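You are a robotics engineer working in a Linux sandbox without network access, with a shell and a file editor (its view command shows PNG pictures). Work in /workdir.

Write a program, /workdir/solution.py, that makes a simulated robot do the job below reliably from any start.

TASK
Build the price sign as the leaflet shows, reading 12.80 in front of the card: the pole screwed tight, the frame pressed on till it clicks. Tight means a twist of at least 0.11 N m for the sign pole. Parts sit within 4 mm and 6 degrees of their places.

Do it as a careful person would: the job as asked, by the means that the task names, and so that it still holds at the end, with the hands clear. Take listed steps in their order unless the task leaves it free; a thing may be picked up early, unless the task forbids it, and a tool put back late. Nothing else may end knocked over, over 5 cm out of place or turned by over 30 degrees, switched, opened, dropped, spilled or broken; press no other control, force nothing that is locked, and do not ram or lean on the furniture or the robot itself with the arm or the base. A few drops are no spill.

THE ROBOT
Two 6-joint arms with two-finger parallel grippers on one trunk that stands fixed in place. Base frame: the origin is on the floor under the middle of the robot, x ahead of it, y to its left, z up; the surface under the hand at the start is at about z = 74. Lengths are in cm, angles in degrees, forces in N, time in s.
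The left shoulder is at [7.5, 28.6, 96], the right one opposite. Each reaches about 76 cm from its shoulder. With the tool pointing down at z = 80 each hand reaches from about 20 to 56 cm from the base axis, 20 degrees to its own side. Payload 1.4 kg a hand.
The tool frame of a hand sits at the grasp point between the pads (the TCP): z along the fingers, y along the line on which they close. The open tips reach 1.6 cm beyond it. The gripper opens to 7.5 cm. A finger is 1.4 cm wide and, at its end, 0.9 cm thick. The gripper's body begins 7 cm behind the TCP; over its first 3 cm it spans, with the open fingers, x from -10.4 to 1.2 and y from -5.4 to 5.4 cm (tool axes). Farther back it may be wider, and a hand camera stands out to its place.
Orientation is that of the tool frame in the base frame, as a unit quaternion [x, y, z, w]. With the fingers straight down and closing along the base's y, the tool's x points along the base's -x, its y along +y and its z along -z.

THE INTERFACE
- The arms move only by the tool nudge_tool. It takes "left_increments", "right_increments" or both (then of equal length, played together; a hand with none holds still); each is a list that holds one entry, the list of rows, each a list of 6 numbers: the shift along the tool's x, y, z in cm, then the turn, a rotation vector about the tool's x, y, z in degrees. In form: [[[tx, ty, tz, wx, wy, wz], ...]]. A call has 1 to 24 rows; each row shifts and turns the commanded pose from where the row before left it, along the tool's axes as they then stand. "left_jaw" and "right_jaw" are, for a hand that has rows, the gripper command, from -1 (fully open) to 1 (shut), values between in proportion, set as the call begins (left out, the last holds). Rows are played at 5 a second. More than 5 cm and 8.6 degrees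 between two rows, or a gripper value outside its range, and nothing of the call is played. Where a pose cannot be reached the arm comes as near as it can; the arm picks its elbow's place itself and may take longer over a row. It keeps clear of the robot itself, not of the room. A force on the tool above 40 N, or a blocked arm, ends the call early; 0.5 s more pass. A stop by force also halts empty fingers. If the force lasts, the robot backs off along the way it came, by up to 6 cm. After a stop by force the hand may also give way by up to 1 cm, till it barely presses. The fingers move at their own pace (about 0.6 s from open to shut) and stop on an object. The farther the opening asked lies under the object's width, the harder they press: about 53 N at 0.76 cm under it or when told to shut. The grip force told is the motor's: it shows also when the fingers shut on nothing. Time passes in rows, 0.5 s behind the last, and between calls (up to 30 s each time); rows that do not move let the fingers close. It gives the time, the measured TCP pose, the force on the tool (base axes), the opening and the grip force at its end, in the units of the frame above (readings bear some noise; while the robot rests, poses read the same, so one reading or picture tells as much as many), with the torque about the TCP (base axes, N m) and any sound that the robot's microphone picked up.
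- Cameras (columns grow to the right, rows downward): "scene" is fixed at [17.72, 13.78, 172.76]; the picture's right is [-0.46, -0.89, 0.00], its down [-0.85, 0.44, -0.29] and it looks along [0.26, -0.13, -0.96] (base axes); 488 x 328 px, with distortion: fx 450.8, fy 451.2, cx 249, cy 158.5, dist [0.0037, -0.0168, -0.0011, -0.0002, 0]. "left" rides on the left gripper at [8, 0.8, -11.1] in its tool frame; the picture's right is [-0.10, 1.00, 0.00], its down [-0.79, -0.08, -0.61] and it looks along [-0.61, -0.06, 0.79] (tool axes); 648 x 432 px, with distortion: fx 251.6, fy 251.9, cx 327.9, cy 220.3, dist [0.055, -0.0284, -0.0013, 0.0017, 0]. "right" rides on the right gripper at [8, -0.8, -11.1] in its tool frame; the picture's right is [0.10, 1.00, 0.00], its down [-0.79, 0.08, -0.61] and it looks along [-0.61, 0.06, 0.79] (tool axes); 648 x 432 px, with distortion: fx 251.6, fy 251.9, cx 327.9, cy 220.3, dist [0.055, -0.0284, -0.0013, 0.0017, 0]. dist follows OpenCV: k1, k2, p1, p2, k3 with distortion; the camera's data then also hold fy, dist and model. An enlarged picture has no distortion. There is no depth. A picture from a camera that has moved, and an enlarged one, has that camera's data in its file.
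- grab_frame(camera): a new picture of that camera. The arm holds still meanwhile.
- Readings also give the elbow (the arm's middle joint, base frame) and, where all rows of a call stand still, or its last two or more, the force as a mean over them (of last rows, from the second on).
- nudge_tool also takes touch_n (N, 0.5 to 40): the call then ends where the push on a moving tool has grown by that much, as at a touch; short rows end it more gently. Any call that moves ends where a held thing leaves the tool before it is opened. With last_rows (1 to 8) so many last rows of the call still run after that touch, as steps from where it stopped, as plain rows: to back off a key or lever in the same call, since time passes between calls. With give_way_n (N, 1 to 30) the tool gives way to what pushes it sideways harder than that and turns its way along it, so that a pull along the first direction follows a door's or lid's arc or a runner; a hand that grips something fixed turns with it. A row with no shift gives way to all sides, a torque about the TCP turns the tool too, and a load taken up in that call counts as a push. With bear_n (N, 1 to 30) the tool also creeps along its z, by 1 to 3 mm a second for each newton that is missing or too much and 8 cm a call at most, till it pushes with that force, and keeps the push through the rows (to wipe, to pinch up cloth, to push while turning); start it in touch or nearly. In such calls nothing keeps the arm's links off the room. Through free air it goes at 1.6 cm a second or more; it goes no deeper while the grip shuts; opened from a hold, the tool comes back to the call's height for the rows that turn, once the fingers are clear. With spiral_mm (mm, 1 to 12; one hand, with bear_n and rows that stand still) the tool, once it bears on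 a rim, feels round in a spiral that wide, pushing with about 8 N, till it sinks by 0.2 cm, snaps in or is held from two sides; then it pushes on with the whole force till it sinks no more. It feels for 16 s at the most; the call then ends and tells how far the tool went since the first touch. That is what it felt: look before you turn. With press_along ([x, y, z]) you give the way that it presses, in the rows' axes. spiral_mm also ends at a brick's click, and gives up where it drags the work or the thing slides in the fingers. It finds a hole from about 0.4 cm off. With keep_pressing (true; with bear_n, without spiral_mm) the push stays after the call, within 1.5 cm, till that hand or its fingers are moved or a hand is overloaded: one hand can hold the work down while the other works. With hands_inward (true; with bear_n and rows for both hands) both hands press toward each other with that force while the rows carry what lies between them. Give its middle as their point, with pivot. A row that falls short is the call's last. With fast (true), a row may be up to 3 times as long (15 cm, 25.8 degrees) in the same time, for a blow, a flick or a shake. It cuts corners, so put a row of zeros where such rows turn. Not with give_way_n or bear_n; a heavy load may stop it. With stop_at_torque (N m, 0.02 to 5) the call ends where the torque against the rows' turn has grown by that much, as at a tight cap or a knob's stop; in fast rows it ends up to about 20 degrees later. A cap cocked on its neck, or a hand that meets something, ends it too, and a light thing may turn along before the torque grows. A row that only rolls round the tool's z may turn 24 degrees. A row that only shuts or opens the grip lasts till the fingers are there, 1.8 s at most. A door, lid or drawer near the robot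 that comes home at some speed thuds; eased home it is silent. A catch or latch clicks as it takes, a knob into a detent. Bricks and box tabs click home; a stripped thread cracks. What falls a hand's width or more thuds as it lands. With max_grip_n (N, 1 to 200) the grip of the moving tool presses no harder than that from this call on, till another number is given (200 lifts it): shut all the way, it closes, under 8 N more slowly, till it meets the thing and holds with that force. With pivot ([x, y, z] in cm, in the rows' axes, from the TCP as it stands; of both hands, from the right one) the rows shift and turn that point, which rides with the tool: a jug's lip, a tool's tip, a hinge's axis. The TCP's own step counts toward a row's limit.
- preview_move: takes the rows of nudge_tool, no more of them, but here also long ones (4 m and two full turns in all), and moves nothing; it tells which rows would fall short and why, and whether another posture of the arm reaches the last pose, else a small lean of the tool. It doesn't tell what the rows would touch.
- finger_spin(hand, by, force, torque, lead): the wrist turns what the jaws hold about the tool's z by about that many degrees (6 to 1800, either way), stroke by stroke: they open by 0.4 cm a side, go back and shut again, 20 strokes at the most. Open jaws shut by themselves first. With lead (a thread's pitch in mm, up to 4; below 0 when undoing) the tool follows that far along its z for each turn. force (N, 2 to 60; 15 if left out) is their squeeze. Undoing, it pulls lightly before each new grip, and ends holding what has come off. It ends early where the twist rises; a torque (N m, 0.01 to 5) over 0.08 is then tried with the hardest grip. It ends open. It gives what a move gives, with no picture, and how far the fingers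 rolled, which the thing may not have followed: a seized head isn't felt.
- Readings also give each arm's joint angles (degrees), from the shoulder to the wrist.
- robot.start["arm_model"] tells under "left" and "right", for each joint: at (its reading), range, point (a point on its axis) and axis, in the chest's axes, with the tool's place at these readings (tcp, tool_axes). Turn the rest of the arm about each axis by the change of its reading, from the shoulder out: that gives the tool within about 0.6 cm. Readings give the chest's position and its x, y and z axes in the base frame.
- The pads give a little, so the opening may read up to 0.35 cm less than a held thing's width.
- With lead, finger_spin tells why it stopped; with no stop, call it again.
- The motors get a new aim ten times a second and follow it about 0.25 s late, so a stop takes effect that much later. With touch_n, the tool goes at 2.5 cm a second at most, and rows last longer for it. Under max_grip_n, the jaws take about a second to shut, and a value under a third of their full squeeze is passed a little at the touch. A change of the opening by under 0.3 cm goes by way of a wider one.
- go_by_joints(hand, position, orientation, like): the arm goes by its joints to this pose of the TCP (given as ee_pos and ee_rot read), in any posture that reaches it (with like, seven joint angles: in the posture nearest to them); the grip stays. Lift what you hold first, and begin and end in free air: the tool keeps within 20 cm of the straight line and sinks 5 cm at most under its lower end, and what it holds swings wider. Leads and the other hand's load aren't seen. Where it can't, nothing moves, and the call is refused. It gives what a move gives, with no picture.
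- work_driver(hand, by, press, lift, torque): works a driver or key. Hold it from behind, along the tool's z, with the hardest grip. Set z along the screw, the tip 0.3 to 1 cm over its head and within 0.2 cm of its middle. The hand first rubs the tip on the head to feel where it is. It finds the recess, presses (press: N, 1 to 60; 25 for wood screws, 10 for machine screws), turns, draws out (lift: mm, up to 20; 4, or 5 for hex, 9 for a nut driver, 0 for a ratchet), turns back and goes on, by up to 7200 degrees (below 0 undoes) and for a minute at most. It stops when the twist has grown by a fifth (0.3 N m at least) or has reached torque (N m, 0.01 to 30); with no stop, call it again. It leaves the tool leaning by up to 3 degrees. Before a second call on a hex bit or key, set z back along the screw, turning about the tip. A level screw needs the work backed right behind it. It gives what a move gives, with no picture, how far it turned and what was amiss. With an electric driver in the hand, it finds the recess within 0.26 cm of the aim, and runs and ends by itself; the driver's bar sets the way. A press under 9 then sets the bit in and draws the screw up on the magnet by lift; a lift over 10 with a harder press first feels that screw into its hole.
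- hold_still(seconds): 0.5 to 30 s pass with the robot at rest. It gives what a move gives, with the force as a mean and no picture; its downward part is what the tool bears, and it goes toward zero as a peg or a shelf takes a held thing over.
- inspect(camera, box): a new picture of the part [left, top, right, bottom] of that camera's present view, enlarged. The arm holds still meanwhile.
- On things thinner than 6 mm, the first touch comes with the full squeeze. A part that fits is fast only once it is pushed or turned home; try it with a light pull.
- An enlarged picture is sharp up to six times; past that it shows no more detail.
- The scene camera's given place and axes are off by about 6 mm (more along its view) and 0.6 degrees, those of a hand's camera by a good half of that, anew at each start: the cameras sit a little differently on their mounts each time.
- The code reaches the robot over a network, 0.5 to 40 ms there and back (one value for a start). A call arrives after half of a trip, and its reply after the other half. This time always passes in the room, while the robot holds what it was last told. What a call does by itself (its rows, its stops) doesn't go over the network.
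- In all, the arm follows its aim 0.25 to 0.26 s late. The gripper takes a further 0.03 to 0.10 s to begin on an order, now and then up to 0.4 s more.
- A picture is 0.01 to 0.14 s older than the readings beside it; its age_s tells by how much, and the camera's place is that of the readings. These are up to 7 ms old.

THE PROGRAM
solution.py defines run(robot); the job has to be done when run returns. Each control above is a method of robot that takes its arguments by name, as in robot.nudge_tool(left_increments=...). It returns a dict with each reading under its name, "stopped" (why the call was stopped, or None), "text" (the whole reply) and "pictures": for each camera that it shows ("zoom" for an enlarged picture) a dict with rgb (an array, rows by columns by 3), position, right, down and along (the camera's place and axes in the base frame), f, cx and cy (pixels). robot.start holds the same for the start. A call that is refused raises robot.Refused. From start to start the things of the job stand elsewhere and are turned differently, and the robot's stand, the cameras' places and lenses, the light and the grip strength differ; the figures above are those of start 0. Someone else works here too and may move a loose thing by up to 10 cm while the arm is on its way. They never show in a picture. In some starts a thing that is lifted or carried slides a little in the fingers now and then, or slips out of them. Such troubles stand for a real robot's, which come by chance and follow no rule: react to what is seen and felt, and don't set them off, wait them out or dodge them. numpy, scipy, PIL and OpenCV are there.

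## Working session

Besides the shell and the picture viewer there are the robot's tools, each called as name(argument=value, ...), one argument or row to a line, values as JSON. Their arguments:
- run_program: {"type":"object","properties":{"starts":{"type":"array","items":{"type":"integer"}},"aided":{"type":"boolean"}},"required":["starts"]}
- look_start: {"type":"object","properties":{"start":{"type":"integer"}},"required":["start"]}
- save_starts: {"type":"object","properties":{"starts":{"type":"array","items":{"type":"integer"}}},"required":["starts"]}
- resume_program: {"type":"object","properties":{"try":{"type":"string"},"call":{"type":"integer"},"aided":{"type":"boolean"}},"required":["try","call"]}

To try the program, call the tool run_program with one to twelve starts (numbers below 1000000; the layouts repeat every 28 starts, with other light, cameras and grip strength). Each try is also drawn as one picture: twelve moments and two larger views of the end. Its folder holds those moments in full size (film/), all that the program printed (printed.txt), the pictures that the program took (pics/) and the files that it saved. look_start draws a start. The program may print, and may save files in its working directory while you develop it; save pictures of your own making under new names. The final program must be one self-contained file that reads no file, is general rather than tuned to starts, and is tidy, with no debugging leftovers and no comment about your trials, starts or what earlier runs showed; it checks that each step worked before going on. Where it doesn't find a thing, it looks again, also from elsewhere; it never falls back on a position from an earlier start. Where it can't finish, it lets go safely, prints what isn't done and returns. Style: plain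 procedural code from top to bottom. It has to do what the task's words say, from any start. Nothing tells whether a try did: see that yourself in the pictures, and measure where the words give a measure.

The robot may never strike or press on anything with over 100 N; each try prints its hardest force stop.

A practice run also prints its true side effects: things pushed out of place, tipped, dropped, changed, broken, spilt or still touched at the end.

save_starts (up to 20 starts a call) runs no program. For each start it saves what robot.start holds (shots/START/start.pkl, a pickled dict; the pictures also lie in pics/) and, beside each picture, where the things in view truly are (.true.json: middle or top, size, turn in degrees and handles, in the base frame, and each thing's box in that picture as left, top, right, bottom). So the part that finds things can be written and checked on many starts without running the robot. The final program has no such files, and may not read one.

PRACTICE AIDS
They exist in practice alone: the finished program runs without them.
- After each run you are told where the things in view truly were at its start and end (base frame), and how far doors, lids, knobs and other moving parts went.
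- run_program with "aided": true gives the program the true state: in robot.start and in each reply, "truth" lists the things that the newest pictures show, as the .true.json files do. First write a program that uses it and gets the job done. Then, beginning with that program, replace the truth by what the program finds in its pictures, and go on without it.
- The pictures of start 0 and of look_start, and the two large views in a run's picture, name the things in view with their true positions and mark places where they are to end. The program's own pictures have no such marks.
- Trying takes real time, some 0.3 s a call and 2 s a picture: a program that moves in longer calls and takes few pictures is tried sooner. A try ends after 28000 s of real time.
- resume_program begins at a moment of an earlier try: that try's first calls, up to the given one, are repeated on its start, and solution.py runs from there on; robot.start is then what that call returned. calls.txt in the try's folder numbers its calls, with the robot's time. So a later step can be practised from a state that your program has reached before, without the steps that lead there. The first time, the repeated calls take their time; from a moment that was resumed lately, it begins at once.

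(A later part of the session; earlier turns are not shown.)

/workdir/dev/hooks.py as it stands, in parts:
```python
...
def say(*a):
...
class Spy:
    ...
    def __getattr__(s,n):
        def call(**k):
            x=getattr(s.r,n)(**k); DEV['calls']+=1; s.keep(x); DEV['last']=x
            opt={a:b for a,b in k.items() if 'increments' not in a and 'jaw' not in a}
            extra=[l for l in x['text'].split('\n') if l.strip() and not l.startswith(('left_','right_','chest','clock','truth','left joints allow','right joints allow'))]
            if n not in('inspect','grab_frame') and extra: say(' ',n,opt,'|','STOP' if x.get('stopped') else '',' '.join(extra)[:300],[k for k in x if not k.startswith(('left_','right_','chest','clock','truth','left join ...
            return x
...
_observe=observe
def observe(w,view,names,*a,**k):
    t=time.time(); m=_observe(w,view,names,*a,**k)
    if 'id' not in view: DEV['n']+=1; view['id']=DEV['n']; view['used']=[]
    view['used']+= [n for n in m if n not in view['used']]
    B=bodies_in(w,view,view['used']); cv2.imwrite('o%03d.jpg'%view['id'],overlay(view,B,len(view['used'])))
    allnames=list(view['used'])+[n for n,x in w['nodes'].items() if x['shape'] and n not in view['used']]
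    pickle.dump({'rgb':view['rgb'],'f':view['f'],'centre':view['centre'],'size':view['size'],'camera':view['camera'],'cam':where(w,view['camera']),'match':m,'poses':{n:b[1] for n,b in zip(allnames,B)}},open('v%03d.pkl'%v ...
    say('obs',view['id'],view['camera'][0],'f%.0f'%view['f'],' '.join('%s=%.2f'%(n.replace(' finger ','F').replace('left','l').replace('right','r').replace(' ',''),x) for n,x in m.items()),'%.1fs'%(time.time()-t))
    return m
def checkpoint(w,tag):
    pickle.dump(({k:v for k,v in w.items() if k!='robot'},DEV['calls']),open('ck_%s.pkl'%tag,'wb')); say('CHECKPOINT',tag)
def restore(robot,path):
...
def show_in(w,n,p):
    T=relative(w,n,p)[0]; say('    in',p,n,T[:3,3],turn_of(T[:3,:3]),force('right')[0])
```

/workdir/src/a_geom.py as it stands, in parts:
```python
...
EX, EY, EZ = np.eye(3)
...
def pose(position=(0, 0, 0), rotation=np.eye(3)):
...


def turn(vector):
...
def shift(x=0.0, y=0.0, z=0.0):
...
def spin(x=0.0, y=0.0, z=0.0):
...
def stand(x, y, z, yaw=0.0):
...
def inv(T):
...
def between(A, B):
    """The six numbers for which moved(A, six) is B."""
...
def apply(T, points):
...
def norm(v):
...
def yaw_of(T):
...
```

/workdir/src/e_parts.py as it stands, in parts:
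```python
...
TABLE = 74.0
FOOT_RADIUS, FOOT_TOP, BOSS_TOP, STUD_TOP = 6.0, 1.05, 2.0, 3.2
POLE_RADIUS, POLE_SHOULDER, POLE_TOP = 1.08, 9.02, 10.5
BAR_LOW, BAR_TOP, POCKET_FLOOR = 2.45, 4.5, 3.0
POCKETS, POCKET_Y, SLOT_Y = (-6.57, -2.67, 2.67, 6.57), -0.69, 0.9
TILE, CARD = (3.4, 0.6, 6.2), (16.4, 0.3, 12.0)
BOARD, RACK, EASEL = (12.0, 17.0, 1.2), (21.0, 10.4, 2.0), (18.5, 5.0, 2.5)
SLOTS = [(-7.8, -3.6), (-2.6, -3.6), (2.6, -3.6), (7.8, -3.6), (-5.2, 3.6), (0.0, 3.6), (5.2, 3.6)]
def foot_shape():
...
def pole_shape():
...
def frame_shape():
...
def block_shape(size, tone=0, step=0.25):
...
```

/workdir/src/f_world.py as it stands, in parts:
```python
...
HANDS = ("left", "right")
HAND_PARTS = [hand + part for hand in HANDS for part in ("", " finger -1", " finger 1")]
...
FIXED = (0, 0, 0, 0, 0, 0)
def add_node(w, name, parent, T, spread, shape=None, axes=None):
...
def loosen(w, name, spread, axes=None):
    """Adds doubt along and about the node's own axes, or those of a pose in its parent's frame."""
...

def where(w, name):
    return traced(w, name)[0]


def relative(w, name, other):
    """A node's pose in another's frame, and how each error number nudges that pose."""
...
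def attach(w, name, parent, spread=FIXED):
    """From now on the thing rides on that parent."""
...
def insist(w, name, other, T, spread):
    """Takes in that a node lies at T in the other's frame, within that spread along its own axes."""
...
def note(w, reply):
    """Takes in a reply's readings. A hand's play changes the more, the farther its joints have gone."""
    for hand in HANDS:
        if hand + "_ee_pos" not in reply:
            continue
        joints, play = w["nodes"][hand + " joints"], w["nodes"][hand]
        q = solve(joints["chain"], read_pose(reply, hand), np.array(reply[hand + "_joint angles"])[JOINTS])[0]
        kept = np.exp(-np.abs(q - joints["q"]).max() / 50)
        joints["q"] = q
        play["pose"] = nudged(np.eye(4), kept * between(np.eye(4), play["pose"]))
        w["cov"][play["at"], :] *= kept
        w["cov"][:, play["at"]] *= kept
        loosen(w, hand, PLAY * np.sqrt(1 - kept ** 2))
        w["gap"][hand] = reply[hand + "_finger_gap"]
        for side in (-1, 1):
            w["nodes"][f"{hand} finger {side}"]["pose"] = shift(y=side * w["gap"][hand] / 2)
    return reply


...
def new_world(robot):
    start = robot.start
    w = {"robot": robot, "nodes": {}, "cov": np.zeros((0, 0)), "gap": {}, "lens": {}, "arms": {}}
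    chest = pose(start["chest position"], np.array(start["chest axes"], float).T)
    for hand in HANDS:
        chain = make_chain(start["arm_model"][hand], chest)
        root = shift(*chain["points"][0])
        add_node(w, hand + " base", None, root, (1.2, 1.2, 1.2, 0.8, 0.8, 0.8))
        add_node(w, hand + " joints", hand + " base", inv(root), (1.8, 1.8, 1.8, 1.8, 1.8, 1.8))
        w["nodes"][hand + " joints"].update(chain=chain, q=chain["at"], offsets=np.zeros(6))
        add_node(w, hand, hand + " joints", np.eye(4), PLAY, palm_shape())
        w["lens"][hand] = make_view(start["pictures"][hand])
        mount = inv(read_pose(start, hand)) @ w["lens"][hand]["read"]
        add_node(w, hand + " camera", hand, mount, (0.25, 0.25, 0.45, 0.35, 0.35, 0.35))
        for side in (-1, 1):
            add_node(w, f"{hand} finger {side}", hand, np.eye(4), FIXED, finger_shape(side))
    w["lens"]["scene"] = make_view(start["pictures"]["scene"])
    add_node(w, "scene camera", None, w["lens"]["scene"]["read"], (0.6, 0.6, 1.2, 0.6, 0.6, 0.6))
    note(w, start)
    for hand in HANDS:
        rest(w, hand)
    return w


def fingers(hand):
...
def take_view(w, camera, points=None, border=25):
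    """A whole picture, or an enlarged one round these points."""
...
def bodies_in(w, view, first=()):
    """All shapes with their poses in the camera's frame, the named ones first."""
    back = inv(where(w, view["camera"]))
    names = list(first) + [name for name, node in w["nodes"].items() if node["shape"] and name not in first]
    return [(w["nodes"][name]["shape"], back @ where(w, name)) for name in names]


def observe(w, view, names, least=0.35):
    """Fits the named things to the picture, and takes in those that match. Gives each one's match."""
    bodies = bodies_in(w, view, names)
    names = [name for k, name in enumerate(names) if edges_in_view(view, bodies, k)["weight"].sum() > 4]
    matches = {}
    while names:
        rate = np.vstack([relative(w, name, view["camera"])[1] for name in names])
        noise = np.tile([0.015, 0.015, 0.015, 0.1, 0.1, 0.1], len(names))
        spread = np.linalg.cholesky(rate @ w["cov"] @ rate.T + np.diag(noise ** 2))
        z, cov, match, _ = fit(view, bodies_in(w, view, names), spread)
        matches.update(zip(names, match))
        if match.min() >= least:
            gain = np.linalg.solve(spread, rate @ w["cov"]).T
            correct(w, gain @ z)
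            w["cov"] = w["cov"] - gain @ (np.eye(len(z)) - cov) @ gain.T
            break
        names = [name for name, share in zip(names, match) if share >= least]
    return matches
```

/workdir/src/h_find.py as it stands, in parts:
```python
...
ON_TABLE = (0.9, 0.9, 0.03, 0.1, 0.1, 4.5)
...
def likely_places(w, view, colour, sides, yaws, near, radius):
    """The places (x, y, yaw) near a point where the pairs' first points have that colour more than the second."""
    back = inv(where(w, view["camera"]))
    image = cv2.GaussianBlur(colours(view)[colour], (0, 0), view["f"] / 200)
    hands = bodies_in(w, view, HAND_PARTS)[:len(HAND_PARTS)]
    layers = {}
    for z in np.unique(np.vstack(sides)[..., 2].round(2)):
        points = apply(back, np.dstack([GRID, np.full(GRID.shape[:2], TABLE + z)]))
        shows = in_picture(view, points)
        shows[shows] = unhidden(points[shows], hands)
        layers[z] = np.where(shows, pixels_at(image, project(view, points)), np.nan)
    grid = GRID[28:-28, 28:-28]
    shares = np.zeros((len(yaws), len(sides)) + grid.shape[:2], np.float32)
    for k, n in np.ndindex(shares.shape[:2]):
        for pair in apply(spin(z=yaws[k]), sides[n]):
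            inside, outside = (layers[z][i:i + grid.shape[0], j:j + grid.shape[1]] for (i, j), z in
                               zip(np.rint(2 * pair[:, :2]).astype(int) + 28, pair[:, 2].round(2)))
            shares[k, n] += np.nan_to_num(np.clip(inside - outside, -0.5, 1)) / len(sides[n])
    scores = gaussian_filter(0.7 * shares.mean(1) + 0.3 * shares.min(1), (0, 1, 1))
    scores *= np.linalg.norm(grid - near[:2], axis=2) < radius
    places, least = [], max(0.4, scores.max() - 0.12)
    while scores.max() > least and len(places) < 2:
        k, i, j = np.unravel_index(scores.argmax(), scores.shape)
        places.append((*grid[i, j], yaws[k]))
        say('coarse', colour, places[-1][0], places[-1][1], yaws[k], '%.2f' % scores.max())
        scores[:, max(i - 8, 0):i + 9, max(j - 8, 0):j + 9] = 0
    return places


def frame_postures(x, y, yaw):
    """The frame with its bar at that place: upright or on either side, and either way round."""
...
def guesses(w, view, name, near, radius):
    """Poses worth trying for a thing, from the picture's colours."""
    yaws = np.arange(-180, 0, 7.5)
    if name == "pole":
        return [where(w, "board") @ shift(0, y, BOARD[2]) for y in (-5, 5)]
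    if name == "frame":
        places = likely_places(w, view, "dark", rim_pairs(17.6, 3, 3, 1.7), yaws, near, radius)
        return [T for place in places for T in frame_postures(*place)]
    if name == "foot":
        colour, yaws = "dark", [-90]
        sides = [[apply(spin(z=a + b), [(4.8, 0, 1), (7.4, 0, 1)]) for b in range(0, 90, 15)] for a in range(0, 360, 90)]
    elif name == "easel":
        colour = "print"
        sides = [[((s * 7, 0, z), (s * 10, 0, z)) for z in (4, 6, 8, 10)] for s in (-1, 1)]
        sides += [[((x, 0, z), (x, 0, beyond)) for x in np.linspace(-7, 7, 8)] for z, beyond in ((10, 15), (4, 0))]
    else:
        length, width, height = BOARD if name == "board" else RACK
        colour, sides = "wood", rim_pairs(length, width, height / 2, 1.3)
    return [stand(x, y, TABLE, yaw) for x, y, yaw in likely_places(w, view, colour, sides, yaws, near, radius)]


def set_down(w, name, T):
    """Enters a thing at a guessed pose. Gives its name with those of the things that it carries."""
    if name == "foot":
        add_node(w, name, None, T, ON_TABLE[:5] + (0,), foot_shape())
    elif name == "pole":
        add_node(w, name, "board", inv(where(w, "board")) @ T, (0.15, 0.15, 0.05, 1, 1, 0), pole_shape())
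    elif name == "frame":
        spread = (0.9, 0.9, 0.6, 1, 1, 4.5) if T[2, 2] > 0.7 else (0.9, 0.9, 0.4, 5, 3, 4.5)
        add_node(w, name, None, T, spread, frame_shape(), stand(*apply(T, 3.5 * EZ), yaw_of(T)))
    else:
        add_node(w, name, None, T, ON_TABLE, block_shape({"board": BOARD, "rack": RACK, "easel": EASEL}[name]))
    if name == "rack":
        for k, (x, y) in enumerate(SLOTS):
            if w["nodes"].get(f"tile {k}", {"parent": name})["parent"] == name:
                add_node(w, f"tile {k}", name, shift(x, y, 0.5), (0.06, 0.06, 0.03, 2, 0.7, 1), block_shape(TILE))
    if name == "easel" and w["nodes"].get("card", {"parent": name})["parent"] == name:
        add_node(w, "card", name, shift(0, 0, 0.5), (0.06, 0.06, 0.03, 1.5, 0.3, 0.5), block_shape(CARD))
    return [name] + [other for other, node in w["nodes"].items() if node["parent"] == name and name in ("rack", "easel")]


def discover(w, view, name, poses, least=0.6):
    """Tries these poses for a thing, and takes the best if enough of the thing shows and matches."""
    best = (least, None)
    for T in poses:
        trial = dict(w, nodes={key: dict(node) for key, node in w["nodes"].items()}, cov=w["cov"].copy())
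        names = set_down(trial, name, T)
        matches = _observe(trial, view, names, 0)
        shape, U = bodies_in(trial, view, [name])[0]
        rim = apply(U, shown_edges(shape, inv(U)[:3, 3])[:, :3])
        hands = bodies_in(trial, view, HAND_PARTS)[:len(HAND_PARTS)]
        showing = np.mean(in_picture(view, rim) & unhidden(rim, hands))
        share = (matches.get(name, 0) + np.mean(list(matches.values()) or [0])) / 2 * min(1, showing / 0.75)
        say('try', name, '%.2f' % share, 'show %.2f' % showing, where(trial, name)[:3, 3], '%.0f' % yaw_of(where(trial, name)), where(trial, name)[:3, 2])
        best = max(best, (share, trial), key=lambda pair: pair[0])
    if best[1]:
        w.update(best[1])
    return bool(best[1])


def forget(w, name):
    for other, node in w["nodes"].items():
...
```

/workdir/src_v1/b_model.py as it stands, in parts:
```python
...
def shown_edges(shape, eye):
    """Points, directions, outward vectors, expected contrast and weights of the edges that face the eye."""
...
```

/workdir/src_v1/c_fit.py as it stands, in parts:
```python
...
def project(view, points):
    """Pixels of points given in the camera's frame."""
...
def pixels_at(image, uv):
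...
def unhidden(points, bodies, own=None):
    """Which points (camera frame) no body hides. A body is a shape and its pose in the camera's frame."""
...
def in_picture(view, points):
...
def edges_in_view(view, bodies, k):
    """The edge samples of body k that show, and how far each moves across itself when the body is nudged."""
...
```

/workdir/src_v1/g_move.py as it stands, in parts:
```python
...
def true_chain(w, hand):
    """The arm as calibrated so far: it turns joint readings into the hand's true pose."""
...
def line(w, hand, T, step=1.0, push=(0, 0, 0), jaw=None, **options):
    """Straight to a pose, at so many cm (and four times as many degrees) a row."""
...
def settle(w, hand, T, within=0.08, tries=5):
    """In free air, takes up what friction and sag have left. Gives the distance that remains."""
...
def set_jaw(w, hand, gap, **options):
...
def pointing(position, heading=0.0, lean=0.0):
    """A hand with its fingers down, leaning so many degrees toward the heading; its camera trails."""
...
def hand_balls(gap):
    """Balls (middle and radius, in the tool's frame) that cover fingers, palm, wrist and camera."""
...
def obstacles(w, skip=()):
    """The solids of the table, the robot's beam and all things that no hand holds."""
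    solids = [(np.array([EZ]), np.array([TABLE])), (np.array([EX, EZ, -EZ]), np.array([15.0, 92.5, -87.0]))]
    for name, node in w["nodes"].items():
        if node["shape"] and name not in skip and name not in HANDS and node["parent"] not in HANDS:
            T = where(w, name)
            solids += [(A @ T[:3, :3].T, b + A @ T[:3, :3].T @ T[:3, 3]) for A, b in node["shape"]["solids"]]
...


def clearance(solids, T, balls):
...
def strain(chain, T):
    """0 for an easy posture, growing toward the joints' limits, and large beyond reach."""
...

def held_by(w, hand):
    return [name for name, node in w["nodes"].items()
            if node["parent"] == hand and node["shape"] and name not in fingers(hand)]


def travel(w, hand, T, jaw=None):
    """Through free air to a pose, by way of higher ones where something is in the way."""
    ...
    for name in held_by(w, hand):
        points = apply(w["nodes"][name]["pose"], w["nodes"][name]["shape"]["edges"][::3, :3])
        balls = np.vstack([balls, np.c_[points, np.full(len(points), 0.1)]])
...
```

```bash
cd /workdir && python3 - <<'E'
def sub(p,*pairs):
    s=open(p).read()
    for a,b in pairs:
        assert a in s,(p,a); s=s.replace(a,b)
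    open(p,'w').write(s)
sub('src/f_world.py',
('''def where(w, name):''','''def lineage(w, name):
    """A node and all that it rides on."""
    return [] if name is None else [name] + lineage(w, w["nodes"][name]["parent"])


def known(w):
    """All that has a shape and isn't lost."""
    return [name for name, node in w["nodes"].items()
            if node["shape"] and not any(w["nodes"][other].get("lost") for other in lineage(w, name))]


def things(w):
    return [name for name in known(w) if name not in HAND_PARTS]


def held_by(w, hand):
    return [name for name in things(w) if hand in lineage(w, name)]


def copy_of(w):
    return dict(w, nodes={name: dict(node) for name, node in w["nodes"].items()}, cov=w["cov"].copy())


def where(w, name):'''),
('[name for name, node in w["nodes"].items() if node["shape"] and name not in first]','[name for name in known(w) if name not in first]'),
('''    for hand in HANDS:
        if hand + "_ee_pos" not in reply:''','''    w["heard"] += str(reply.get("heard", ""))
    for hand in HANDS:
        if hand + "_ee_pos" not in reply:'''),
('"lens": {}, "arms": {}}','"lens": {}, "arms": {}, "heard": ""}'),
('least=0.35','least=0.4'))
sub('src/g_move.py',
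('''def held_by(w, hand):
    return [name for name, node in w["nodes"].items()
            if node["parent"] == hand and node["shape"] and name not in fingers(hand)]


''',''),
('''if node["shape"] and name not in skip and name not in HANDS and node["parent"] not in HANDS:''','''if node["shape"] and name not in skip and lineage(w, name)[-1] not in ("left base", "right base"):'''),
('''points = apply(w["nodes"][name]["pose"], w["nodes"][name]["shape"]["edges"][::3, :3])''','''points = apply(relative(w, name, hand)[0], w["nodes"][name]["shape"]["edges"][::3, :3])'''))
s=open('src/h_find.py').read()
s=s[:s.index('def set_down')].replace('''    if name == "pole":
        return [where(w, "board") @ shift(0, y, BOARD[2]) for y in (-5, 5)]
''','').replace('''    return [stand(x, y, TABLE, yaw) for x, y, yaw in likely_places(w, view, colour, sides, yaws, near, radius)]
''','''    return [stand(x, y, TABLE, yaw + flip) for x, y, yaw in likely_places(w, view, colour, sides, yaws, near, radius)
            for flip in ((0, 180) if name == "board" else (0,))]
''').replace("len(places) < 2","len(places) < 3").replace("scores.max() - 0.12","scores.max() - 0.15")
s+='''def set_down(w, name, T):
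    """Enters a thing at a guessed pose, with the parts that are still in it."""
    if name == "foot":
        add_node(w, name, None, T, ON_TABLE[:5] + (0,), foot_shape())
    elif name == "frame":
        spread = (0.9, 0.9, 0.6, 1, 1, 4.5) if T[2, 2] > 0.7 else (0.9, 0.9, 0.4, 5, 3, 4.5)
        add_node(w, name, None, T, spread, frame_shape(), stand(*apply(T, 3.5 * EZ), yaw_of(T)))
    else:
        add_node(w, name, None, T, ON_TABLE, block_shape({"board": BOARD, "rack": RACK, "easel": EASEL}[name]))
    parts = {"board": [("pole", shift(0, -5, BOARD[2]), (0.1, 0.1, 0.05, 1, 1, 0), pole_shape())],
             "easel": [("card", shift(0, 0, 0.5), (0.06, 0.06, 0.03, 1.5, 0.3, 0.5), block_shape(CARD))],
             "rack": [(f"tile {k}", shift(x, y, 0.5), (0.06, 0.06, 0.03, 2, 0.7, 1), block_shape(TILE))
                      for k, (x, y) in enumerate(SLOTS)]}
    for part, U, spread, shape in parts.get(name, []):
        if part not in w["nodes"] or w["nodes"][part]["parent"] == name:
            add_node(w, part, name, U, spread, shape)


def discover(w, view, name, poses, least=0.6):
    """Tries these poses for a thing. Of those where it shows and matches, takes the one that explains most edges."""
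    best = (0, None)
    for T in poses:
        trial = copy_of(w)
        set_down(trial, name, T)
        names = [other for other in things(trial) if name in lineage(trial, other)]
        matches = _observe(trial, view, names, 0)
        bodies = bodies_in(trial, view, [name] + HAND_PARTS)
        shape, U = bodies[0]
        rim = apply(U, shown_edges(shape, inv(U)[:3, 3])[:, :3])
        showing = np.mean(in_picture(view, rim) & unhidden(rim, bodies[1:1 + len(HAND_PARTS)]))
        share = (matches.get(name, 0) + np.mean(list(matches.values()) or [0])) / 2
        worth = (share - 0.45) * edges_in_view(view, bodies, 0)["weight"].sum()
        say('try', name, '%.2f %.0f' % (share, worth), 'show %.2f' % showing, where(trial, name)[:3, 3], '%.0f' % yaw_of(where(trial, name)), where(trial, name)[:3, 2])
        if share > least and showing > 0.7 and worth > best[0]:
            best = (worth, trial)
    if best[1]:
        w.update(best[1])
    return bool(best[1])


def outline(w, name):
    return apply(where(w, name), w["nodes"][name]["shape"]["edges"][:, :3])


def around(point, radius):
    return point + radius * np.vstack([np.eye(3), -np.eye(3)])


def look(w, hand, points=None):
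    """Fits all that is in a hand's view, enlarged round these points. Gives each thing's match."""
    return observe(w, take_view(w, hand, points), things(w))


def bearing(w, hand, point):
    way = point[:2] - where(w, hand + " base")[:2, 3]
    return float(np.degrees(np.arctan2(way[1], way[0])))


def vantage(w, hand, point, aside=0.0, distance=22):
    """Takes the hand to where its camera sees that point well, from a heading so many degrees aside."""
    chain, solids, balls = true_chain(w, hand), obstacles(w), hand_balls(7.5)

    def cost(choice):
        T = pointing(point, *choice) @ shift(z=-distance)
        return (strain(chain, T) + max(0, 3 - clearance(solids, T, balls)) + max(0, 27 - T[0, 3])
                + abs(choice[1] - 8) / 50 + abs(choice[0] - heading - aside) / 50)

    heading = bearing(w, hand, point)
    choices = [(heading + share * aside, lean) for share in (1, 0.5, 0) for lean in (-20, -10, 0, 10, 20, 30, 40, 50)]
    travel(w, hand, pointing(point, *min(choices, key=cost)) @ shift(z=-distance), 7.5)
    view = take_view(w, hand)
    return view, observe(w, view, things(w))


def stand_by(w, hand):
    """Takes the hand well aside, to where its camera watches the sign."""
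    side = 1 if hand == "left" else -1
    foot = where(w, "foot")[:3, 3] if "foot" in w["nodes"] else np.array([40.0, 0, TABLE])
    T = pointing((29, foot[1] + 33 * side, 99), -42 * side, 10)
    if norm(between(where(w, hand), T)) > 4:
        travel(w, hand, T, 7.5)


def search(w, hand, name, near, radius):
    """Looks for a thing round a point, from one place after another. What it finds must also match from elsewhere."""
    for x, y, aside in ((0, 0, 0), (9, 0, 30), (-9, 0, -30), (0, 10, -30), (0, -10, 30), (0, 0, 60), (0, 0, -60)):
        w["nodes"].get(name, {})["lost"] = True
        view = vantage(w, hand, np.array([near[0] + x, near[1] + y, TABLE]), aside)[0]
        if not discover(w, view, name, guesses(w, view, name, near, radius)):
            continue
        middle = apply(where(w, name), 3.5 * EZ)
        if name == "frame":
            vantage(w, hand, middle, 0, 13)
            view = take_view(w, hand, outline(w, name))
            discover(w, view, name, frame_postures(*apply(where(w, name), 3.5 * EZ)[:2], yaw_of(where(w, name))), 0.45)
        matches = vantage(w, hand, np.r_[middle[:2], TABLE], aside - 40 if aside > 0 else aside + 40, 19)[1]
        if min(matches.get(name, 0), np.mean([matches[k] for k in matches if name in lineage(w, k)] or [0])) > 0.55:
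            return True
    w["nodes"].get(name, {})["lost"] = True
    return False


GLYPHS = """
'''+open('dev/glyphs.txt').read().replace("....+....",".........")+'''
"""


def read_tiles(w):
    """Which tile bears each of the digits 1, 2, 8 and 0, or None."""
    rows = [row.split() for row in GLYPHS.strip().splitlines()]
    glyphs = [cv2.resize(np.float32([[".+#".index(c) for c in row[k]] for row in rows]), None, fx=3, fy=3)
              for k in range(4)]
    x, z = np.meshgrid(np.linspace(-1.6, 1.6, 33), np.linspace(6.2, 1.4, 49))
    face, likeness = np.dstack([x, np.full(x.shape, -TILE[1] / 2), z]), np.zeros((4, len(SLOTS)))
    for aside in (0, -25, 25, -50):
        rack = where(w, "rack")
        vantage(w, "right", rack[:3, 3] - 3 * EX, yaw_of(rack) + 90 - bearing(w, "right", rack[:3, 3]) + aside)
        view = take_view(w, "right", outline(w, "rack"))
        observe(w, view, things(w))
        for k in range(len(SLOTS)):
            tones = pixels_at(view["tones"], project(view, apply(relative(w, f"tile {k}", view["camera"])[0], face)))
            likeness[:, k] = np.maximum(likeness[:, k], [
                cv2.matchTemplate(tones[..., 0] - tones[..., 1], glyph, cv2.TM_CCOEFF_NORMED).max() for glyph in glyphs])
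        say('digits', likeness.argmax(1), likeness.max(1))
        if likeness.max(1).min() > 0.85:
            return [f"tile {k}" for k in likeness.argmax(1)]
    return None


def survey(w):
    """Finds all the things of the job."""
    for hand in HANDS:
        tips = apply(where(w, hand), [(0, -4.6, 0), (0, 4.6, 0), (0, 0, 1.5), (0, 0, -3)])
        observe(w, take_view(w, hand, tips), fingers(hand))
    stand_by(w, "right")
    if not search(w, "left", "foot", np.array([41.0, 6.0]), 30):
        return False
    foot = where(w, "foot")[:2, 3]
    if not (search(w, "left", "frame", foot + (6, 20), 19) and search(w, "left", "board", foot + (-2, 21), 18)):
        return False
    stand_by(w, "left")
    w["nodes"]["foot"]["lost"] = True
    view, other = vantage(w, "right", where(w, "foot")[:3, 3] - 6 * EY)[0], copy_of(w)
    if discover(other, view, "foot", guesses(w, view, "foot", where(w, "foot")[:2, 3], 12)):
        insist(w, "foot", "right camera", relative(other, "foot", "right camera")[0], (0.4, 0.4, 0.4, 2, 2, 90))
    w["nodes"]["foot"]["lost"] = False
    observe(w, view, ["foot"])
    if not (search(w, "right", "rack", foot + (-4, -21), 18) and search(w, "right", "easel", foot + (9, -22), 18)):
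        return False
    w["tiles"] = read_tiles(w)
    return w["tiles"] is not None
'''
open('src/h_find.py','w').write(s)
E
cat > src/i_steps.py <<'E'


# ---------------------------------------------------------------- gripping, entering and letting go

def raised(T, height):
    return shift(z=height) @ T


def other_than(hand):
    return "right" if hand == "left" else "left"


def choose(w, hand, name, grips, ends, opening):
    """Of the grips (the hand's pose in the thing's frame) and the ends (poses that the thing is to take), each
    with a handicap, the pair that suits the arm best. Gives the cost, the grip and the end."""
    chain, solids, balls = true_chain(w, hand), obstacles(w, [name]), hand_balls(opening)

    def hardship(G, poses):
        return sum(strain(chain, T @ G) + 2 * max(0, 0.8 - clearance(solids, T @ G, balls)) for T in poses)

    best = (np.inf, None, None)
    for G, first in grips:
        first += hardship(G, [where(w, name), raised(where(w, name), 3.5)]) if first < best[0] else 0
        for poses, second in ends:
            if first + second < best[0]:
                best = min(best, (first + second + hardship(G, poses), G, poses), key=lambda entry: entry[0])
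    say('choose', name, '%.1f' % best[0], best[1][:3, 3], best[1][:3, 2])
    return best


def find_again(w, hand, name):
    """Looks for a thing, or for what it stands in, round where it was."""
    root = lineage(w, name)[-1]
    say('FIND AGAIN', name, root)
    return search(w, hand, root, apply(where(w, root), 3.5 * EZ), 15)


def holds(w, hand, name):
    """Whether the fingers still have the thing."""
    node = w["nodes"][name]
    if node["parent"] == hand and w["gap"][hand] < node["gap"] - min(0.3, 0.6 * node["gap"]):
        say('DROPPED', name, w['gap'][hand], where(w, hand)[:3, 3])
        attach(w, name, None)
        node["lost"] = True
    return node["parent"] == hand


def pick(w, hand, name, G, width, opening):
    """Comes down on a thing and grips it. G is the hand's pose in the thing's frame; the pads square it up.
    Where the thing isn't as expected, it looks for it again."""
    def in_place(*looks):
        parent = w["nodes"][name]["parent"]
        return all(max(seen.get(key, least) for seen in looks) > 0.42 for key, least in ((name, 0), (parent, 1)))

    stand_by(w, other_than(hand))
    travel(w, hand, raised(where(w, name) @ G, 4.5), opening)
    wide = look(w, hand)
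    settle(w, hand, raised(where(w, name) @ G, 4.5), 0.2)
    if in_place(wide, look(w, hand, outline(w, name))):
        line(w, hand, where(w, name) @ G)
        settle(w, hand, where(w, name) @ G, 0.12)
        look(w, hand)
        settle(w, hand, where(w, name) @ G, 0.12)
        set_jaw(w, hand, 0, max_grip_n=200)
        set_jaw(w, hand, 0)
        say('gap', name, w['gap'][hand])
        if -0.2 < w["gap"][hand] - width < 0.3:
            T, parent = relative(w, name, hand)[0], w["nodes"][name]["parent"]
            T = T @ pose(G[:3, 3], turn(np.degrees(np.cross(G[:3, 1], T[1, :3])))) @ shift(*-G[:3, 3])
            T = shift(y=-(T @ G)[1, 3]) @ T
            add_node(w, name, hand, T, (0.15, 0.03, 0.15, 0.7, 1.5, 0.7), w["nodes"][name]["shape"], np.eye(4))
            w["nodes"][name]["gap"] = w["gap"][hand]
            if parent:
                loosen(w, parent, (0.1, 0.1, 0, 0, 0, 0.4))
            return True
        set_jaw(w, hand, opening)
        line(w, hand, raised(where(w, hand), 5))
    find_again(w, hand, name)
    return False


def lift(w, hand, name):
    line(w, hand, raised(where(w, hand), 3.5), 0.4)
    look(w, hand)
    return holds(w, hand, name)


def hand_for(w, hand, name, T):
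    """The hand's pose that brings the held thing to T."""
    return T @ inv(relative(w, name, hand)[0])


def enter(w, hand, name, parent, mouth, tip, sway, aside=0.0):
    """Brings the held thing's tip (a point of it) into an opening. The mouth is the thing's pose in the parent's
    frame with the tip level with the rim; it comes down so far aside along X. On the rim it sways along X and Y,
    and if that doesn't help it lifts off and aims anew."""
    def over(height, x=0.0, y=0.0):
        return hand_for(w, hand, name, where(w, parent) @ shift(x, y, height) @ mouth)

    def miss():
        return apply(relative(w, name, parent)[0], tip) - apply(mouth, tip)

    def close_look():
        look(w, other_than(hand), around(apply(where(w, name), tip), 5))
        return look(w, hand, around(apply(where(w, name), tip), 3))

    travel(w, hand, over(2.8, aside))
    if not holds(w, hand, name):
        return False
    loosen(w, name, (0.2, 0, 0.2, 0, 2, 0), np.eye(4))
    look(w, hand)
    settle(w, hand, over(2.8, aside), 0.25)
    look(w, other_than(hand), around(apply(where(w, name), tip), 9))
    look(w, hand)
    line(w, hand, over(0.5, aside), 0.5)
    for attempt in range(9):
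        x, y = 0.05 * attempt ** 0.5 * np.array([np.cos(2.4 * attempt), np.sin(2.4 * attempt)])
        line(w, hand, over(0.45, x, y), 0.5)
        settle(w, hand, over(0.45, x, y), 0.12)
        close_look()
        settle(w, hand, over(0.3, x, y), 0.06)
        say('above', name, miss())
        line(w, hand, over(-0.7, x, y), 0.15, (0, 0, -1.5))
        say('touch', miss())
        for angle in np.radians(np.arange(90, 451, 60)):
            if miss()[2] > -0.35:
                line(w, hand, over(-0.5, sway[0] * np.cos(angle), sway[1] * np.sin(angle)), 0.15, (0, 0, -1))
        close_look()
        say('seen', miss())
        if not holds(w, hand, name):
            return False
        if miss()[2] < -0.3:
            return True
    return False


def let_go(w, hand, name, parent, opening, spread):
    """Takes the push off, opens the fingers and rises."""
    line(w, hand, where(w, hand))
    attach(w, name, parent, spread)
    set_jaw(w, hand, opening)
    line(w, hand, raised(where(w, hand), 4.5), 0.7)
E
cat > src/j_job.py <<'E'


# ---------------------------------------------------------------- the job

POLE_GRIP, BAR_GRIP, TILE_GRIP, CARD_GRIP = 7.7, 3.9, 5.2, 11.0


def tile_grips():
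    return [(pointing((0, 0, TILE_GRIP), 180, lean), abs(lean - 30) / 100) for lean in (30, 22, 37, 45, 52, 60)]


def work_spot(w):
    """The place for the foot, near where it is, at which both arms can do all their work on the sign."""
    left, right, here = true_chain(w, "left"), true_chain(w, "right"), where(w, "foot")[:3, 3]
    solids = obstacles(w, ["foot"])[1:]
    rim = np.array([(6 * np.cos(a), 6 * np.sin(a), 1, 0) for a in np.arange(0, 6.3, 0.2)])

    def hardships(spot):
        yield 2 * max(0, 1.2 - min(clearance(solids, shift(*(here + t * (spot - here))), rim) for t in (0.4, 0.7, 1)))
        heading = bearing(w, "left", spot)
        far = spot + apply(spin(z=heading), 1.2 * EX)
        yield strain(left, pointing(far + 18 * EZ, -90))
        frame = stand(*(spot + apply(spin(z=bearing(w, "right", spot)), 1.2 * EX) + 11 * EZ), -90)
        for x, leans in ((POCKETS[0], (30, 45, 55)), (POCKETS[2], (30, 38))):
            yield min(max(strain(right, frame @ shift(x, POCKET_Y, z) @ pointing((0, 0, TILE_GRIP), 180, lean + more))
                          for z, more in ((3, 0), (7.5, 10))) for lean in leans)
        for angle in (-95, -45, 0, 95):
            yield strain(left, pointing(far + 10 * EZ, heading + angle))

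    best = (np.inf, here)
    for move in sorted(((x, y, 0) for x in range(-12, 3) for y in range(-8, 9, 2)), key=norm):
        cost = 0.1 * norm(move) + 0.6 * any(move)
        for hardship in hardships(here + move) if cost < best[0] else ():
            cost += min(hardship, 20)
            if cost > best[0]:
                break
        best = min(best, (cost, here + move), key=lambda entry: entry[0])
    say('spot', '%.1f' % best[0], best[1] - here)
    return best[1]


def place_foot(w):
    """Lifts the foot by its stud to where both arms reach it, if it isn't there."""
    hand, spot, foot = "left", work_spot(w), where(w, "foot")
    if norm(spot - foot[:3, 3]) < 1.5:
        return True
    heading = bearing(w, hand, foot[:3, 3]) - yaw_of(foot)
    grips = [(pointing((0, 0, 2.65), heading, lean) @ shift(z=-1.2), lean / 60) for lean in (0, 12, 24, 36)]
    end, weight = stand(*spot, yaw_of(foot)), (0, 0, 9)
    if not pick(w, hand, "foot", choose(w, hand, "foot", grips, [([end], 0)], 3)[1], 0.73, 3):
        return False
    line(w, hand, raised(where(w, hand), 0.6), 0.3, weight)
    line(w, hand, hand_for(w, hand, "foot", raised(end, 0.6)), 0.5, weight)
    line(w, hand, raised(where(w, hand), TABLE - where(w, "foot")[2, 3]), 0.3)
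    let_go(w, hand, "foot", None, 3, FIXED)
    set_down(w, "foot", stand(*where(w, "foot")[:2, 3], TABLE, -90))
    if vantage(w, hand, where(w, "foot")[:3, 3], 0, 16)[1].get("foot", 0) < 0.6:
        return find_again(w, hand, "foot") and False
    say('foot off', where(w, "foot")[:3, 3] - spot)
    return norm(where(w, "foot")[:3, 3] - spot) < 1.5


def turned_about(T, centre, angle):
    return stand(*centre, angle) @ shift(*-centre) @ T


def twist_tight(w, hand):
    """Turns the gripped pole by one stroke, bearing down so that the foot stays. Tells whether it is tight."""
    start, centre, press = where(w, hand), where(w, "foot")[:3, 3], (0, 0, -18)
    line(w, hand, start, 1, press)
    for angle in (-95, -190):
        if line(w, hand, turned_about(start, centre, angle), 1.5, press, stop_at_torque=0.2)["stopped"]:
            start = where(w, hand)
            line(w, hand, start, 1, press)
            twist = line(w, hand, turned_about(start, centre, -4), 0.5, press)[hand + "_wrist_torque"][2]
            say('twist', twist)
            return twist > 0.25
    return False


def start_pole(w):
    """Takes the pole off its peg and sets it on the stud."""
    hand = "left"
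    if not holds(w, hand, "pole"):
        pole = where(w, "pole")
        heading = bearing(w, hand, pole[:3, 3]) - yaw_of(pole)
        grips = [(pointing((0, 0, POLE_GRIP), heading + angle), abs(angle - 60 * (pole[0, 3] < 30)) / 300)
                 for angle in (0, 30, 60, 90, -40)]
        if not (pick(w, hand, "pole", choose(w, hand, "pole", grips, [([], 0)], 4.5)[1], 2.1, 4.5)
                and lift(w, hand, "pole")):
            return False
    heading = bearing(w, hand, where(w, "foot")[:3, 3]) + 95
    held = inv(where(w, "foot")) @ pointing((0, 0, 0), heading) @ relative(w, "pole", hand)[0]
    return enter(w, hand, "pole", "foot", stand(0, 0, STUD_TOP, yaw_of(held)), (0, 0, 0), (0.4, 0.4))


def screw_pole(w):
    hand, heading = "left", bearing(w, "left", where(w, "foot")[:3, 3])

    def grip_at(angle):
        return pointing(apply(where(w, "foot"), (BOSS_TOP + 0.2 + POLE_GRIP) * EZ), heading + angle)

    add_node(w, "pole", "foot", shift(z=BOSS_TOP + 0.2), (0.02, 0.02, 0.2, 0.3, 0.3, 0), pole_shape())
    for _ in range(9):
        if w["gap"][hand] > 3:
            line(w, hand, grip_at(0), 2)
            line(w, hand, grip_at(95), 2)
            look(w, hand)
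            settle(w, hand, grip_at(95), 0.1)
            set_jaw(w, hand, 0)
        tight = twist_tight(w, hand)
        line(w, hand, where(w, hand))
        set_jaw(w, hand, 3.6)
        if tight:
            add_node(w, "pole", "foot", shift(z=BOSS_TOP), (0.02, 0.02, 0.05, 0.2, 0.2, 0), pole_shape())
            line(w, hand, raised(where(w, hand), 5))
            return look(w, hand).get("foot", 0) > 0.5
    return False


def lay_on_board(w, hand):
    """Lays the lying frame along the peg board, where the hand can get at its decimal point."""
    down = -90 * np.sign(where(w, "frame")[2, 1])
    grips = [(shift(0, 0, 3.5) @ spin(x=down) @ pointing((x, 0, 0.6), heading, lean), lean / 60)
             for x in (-4.5, 4.5) for heading in (0, 180) for lean in (0, 15, 30)]
    ends = [([where(w, "board") @ spin(z=yaw) @ shift(0, 2.7 * np.sign(down), BOARD[2] + 1.5) @ spin(x=-down)
              @ shift(z=-3.5)], 0) for yaw in (90, -90)]
    _, G, (end,) = choose(w, hand, "frame", grips, ends, 4.5)
    if pick(w, hand, "frame", G, 2.0, 4.5) and lift(w, hand, "frame"):
        travel(w, hand, hand_for(w, hand, "frame", raised(end, 3)))
        look(w, hand)
        settle(w, hand, hand_for(w, hand, "frame", raised(end, 3)), 0.2)
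        line(w, hand, hand_for(w, hand, "frame", end), 0.4, (0, 0, -1))
        let_go(w, hand, "frame", None, 4.5, (0.3, 0.2, 0.3, 2, 2, 2))
        look(w, hand)


def bar_grips():
    return [(pointing((0, 0, BAR_GRIP), 0), 0), (pointing((0, 0, BAR_GRIP), 180), 1)]


def start_frame(w):
    """Sets the frame on the pole's pin, facing the robot if the wrist allows. A lying frame is taken by its
    decimal point, with the hand leaning one way before and the other way after."""
    hand = "left"
    if not holds(w, hand, "frame"):
        ends = [([where(w, "pole") @ stand(0, 0, z, yaw) for z in (POLE_SHOULDER, POLE_TOP + 2.8)],
                 bool(yaw) + abs(yaw) / 180) for yaw in sorted(range(-180, 180, 15), key=abs)]
        if where(w, "frame")[2, 2] > 0.7:
            grips, width, opening = bar_grips(), 2.95, 5.5
            grips += [(pointing((0, 0, BAR_GRIP), heading, 20), 2) for heading in (0, 180)]
        else:
            side, width, opening = -np.sign(where(w, "frame")[2, 1]), 1.3, 3.2
            grips = [(pointing((0, POCKET_Y, 5.35), 90 * side * np.sign(lean), lean) @ shift(z=-1.2), 0)
                     for lean in (-48, -40, 50, 58, 65)]
        cost, G, w["frame end"] = choose(w, hand, "frame", grips, ends, opening)
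        if cost > 8 and width < 2:
            lay_on_board(w, hand)
            return False
        if not (pick(w, hand, "frame", G, width, opening) and lift(w, hand, "frame")):
            return False
    mouth = stand(0, 0, POLE_TOP, yaw_of(inv(where(w, "pole")) @ w["frame end"][0]))
    return enter(w, hand, "frame", "pole", mouth, (0, 0, 0), (0.4, 0.4))


def press_frame(w):
    """Turns the frame on the pin till it faces the robot, gripping anew as needed, and presses it home."""
    hand, chain = "left", true_chain(w, "left")

    def on_pin(yaw, height=POLE_SHOULDER + 0.4):
        return where(w, "pole") @ stand(0, 0, height, yaw)

    def yaw_now():
        return yaw_of(relative(w, "frame", "pole")[0])

    def stroke(G):
        """The yaws through which that grip can turn the frame toward its goal."""
        goal = 0 if yaw_now() > -70 else -360
        yaws = np.linspace(yaw_now(), goal, int(abs(goal - yaw_now()) / 12) + 2)
        return yaws[:np.argmax([strain(chain, on_pin(yaw) @ G) > 1.5 for yaw in yaws] + [True])]

    def release():
        let_go(w, hand, "frame", "pole", w["gap"][hand] + 2.2, (0.1, 0.1, 0.25, 1.5, 1.5, 2))
        look(w, hand)
        return look(w, hand, outline(w, "frame")).get("frame", 0) > 0.45

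    for _ in range(4):
        if holds(w, hand, "frame"):
            if abs(yaw_now()) < 5 and relative(w, "frame", hand)[0][2, 2] < -0.97:
                break
            line(w, hand, hand_for(w, hand, "frame", on_pin(yaw_now())), 0.15, (0, 0, -2))
            release()
        G = max((G for G, _ in bar_grips()), key=lambda G: len(stroke(G)))
        if not pick(w, hand, "frame", G, 2.95, 5.5):
            return False
        say('stroke', stroke(G))
        for yaw in stroke(G)[1:]:
            line(w, hand, hand_for(w, hand, "frame", on_pin(yaw)), 1.5, (0, 0, -1))
    else:
        return False
    for force in (6, 11, 16, 22):
        line(w, hand, hand_for(w, hand, "frame", on_pin(0, POLE_SHOULDER)), 0.15, (0, 0, -force))
        say('press', force, relative(w, "frame", "pole")[0][:3, 3], w["heard"])
        if "snap" in w["heard"] and force > 10:
            break
    seen = release()
    show_in(w, 'frame', 'pole')
    return seen and abs(yaw_now()) < 4 and relative(w, "frame", "pole")[0][2, 3] < POLE_SHOULDER + 0.3


def fit_sheet(w, name, x, y, size, grips, tilt, inset):
    """Puts a tile or the card into its pocket in the frame, one corner first."""
    hand, corner = "right", np.array([size[0] / 2, 0, 0])

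    def tipped(back, height, angle):
        return shift(x + corner[0] - back, y, BAR_TOP + height) @ spin(y=angle) @ shift(*-corner)

    def press(T, push):
        line(w, hand, hand_for(w, hand, name, where(w, "frame") @ T), 0.25, where(w, "frame")[:3, :3] @ push)

    def standing_proud():
        return relative(w, name, "frame")[0][2, 3] - POCKET_FLOOR

    if not holds(w, hand, name):
        ends = [([where(w, "frame") @ T for T in (tipped(0, 2.8, tilt), tipped(0, -1.5, 0))], 0)]
        if not (pick(w, hand, name, choose(w, hand, name, grips, ends, 2.6)[1], size[1], 2.6) and lift(w, hand, name)):
            return False
    loosen(w, "frame", (0.05, 0.05, 0.02, 0.2, 0.2, 0.5))
    if not enter(w, hand, name, "frame", tipped(inset, 0, tilt), corner, (0.03, 0.4), inset + 0.2):
        return False
    press(tipped(-0.1, -0.65, tilt), (1, 0, -0.5))
    press(tipped(-0.1, -0.7, 0), (1, 0, -1.5))
    for dx, dy, force in ((0, 0, 3), (0.2, 0, 4), (-0.2, 0, 4), (0, 0.2, 5), (0, -0.2, 5), (0, 0, 7)):
        press(shift(dx, dy) @ tipped(0, -1.7, 0), (0, 0, -force))
        show_in(w, name, 'frame')
        if standing_proud() < 0.25:
            break
    else:
        return False
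    let_go(w, hand, name, "frame", 2.2, (0.1, 0.1, 0.3, 2, 2, 1))
    seen = [look(w, hand), look(w, "left", outline(w, name))]
    show_in(w, name, 'frame')
    return max(matches.get(name, 0) for matches in seen) > 0.42 and standing_proud() < 0.35


def fit_tile(w, k):
    return fit_sheet(w, w["tiles"][k], POCKETS[k], POCKET_Y, TILE, tile_grips(), 10, 0.3)


def fit_card(w):
    grips = [(pointing((x, 0, CARD_GRIP), 180 - askew, lean), abs(lean - 40) / 100 + askew / 8 + (6 - x) / 20)
             for askew in (0, 7, 13, 19) for x in (6, 3) for lean in (40, 50, 60)]
    return fit_sheet(w, "card", 0, SLOT_Y, CARD, grips, 4, 0.6)
E
cat > dev/m7.py <<'E'
def main(robot):
    w=new_world(robot)
    steps=[(survey,),(place_foot,),(start_pole,),(screw_pole,),(start_frame,),(press_frame,)]+[(fit_tile,k) for k in range(4)]+[(fit_card,)]
    for f,*a in steps:
        for t in range(3):
            ok=f(w,*a); say('STEP',f.__name__,*a,ok)
            if ok: break
        else: print('FAILED',f.__name__,a); return
        checkpoint(w,f.__name__+''.join(map(str,a)))
    stand_by(w,'right'); look(w,'left'); look(w,'right'); print('done')
E
python3 - <<'E'
p='/workdir/dev/hooks.py'; s=open(p).read()
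s=s.replace("[n for n,x in w['nodes'].items() if x['shape'] and n not in view['used']]","[n for n in known(w) if n not in view['used']]").replace("say('CHECKPOINT',tag)","")
s=s.replace("'truth','left joints allow','right joints allow'))]\n","'truth','left joints allow','right joints allow','stops so far'))]\n").replace(",force('right')[0])",")")
open(p,'w').write(s)
E
dev/build.sh dev/hooks.py dev/run.py dev/m7.py
```

```text
1520 solution.py
```

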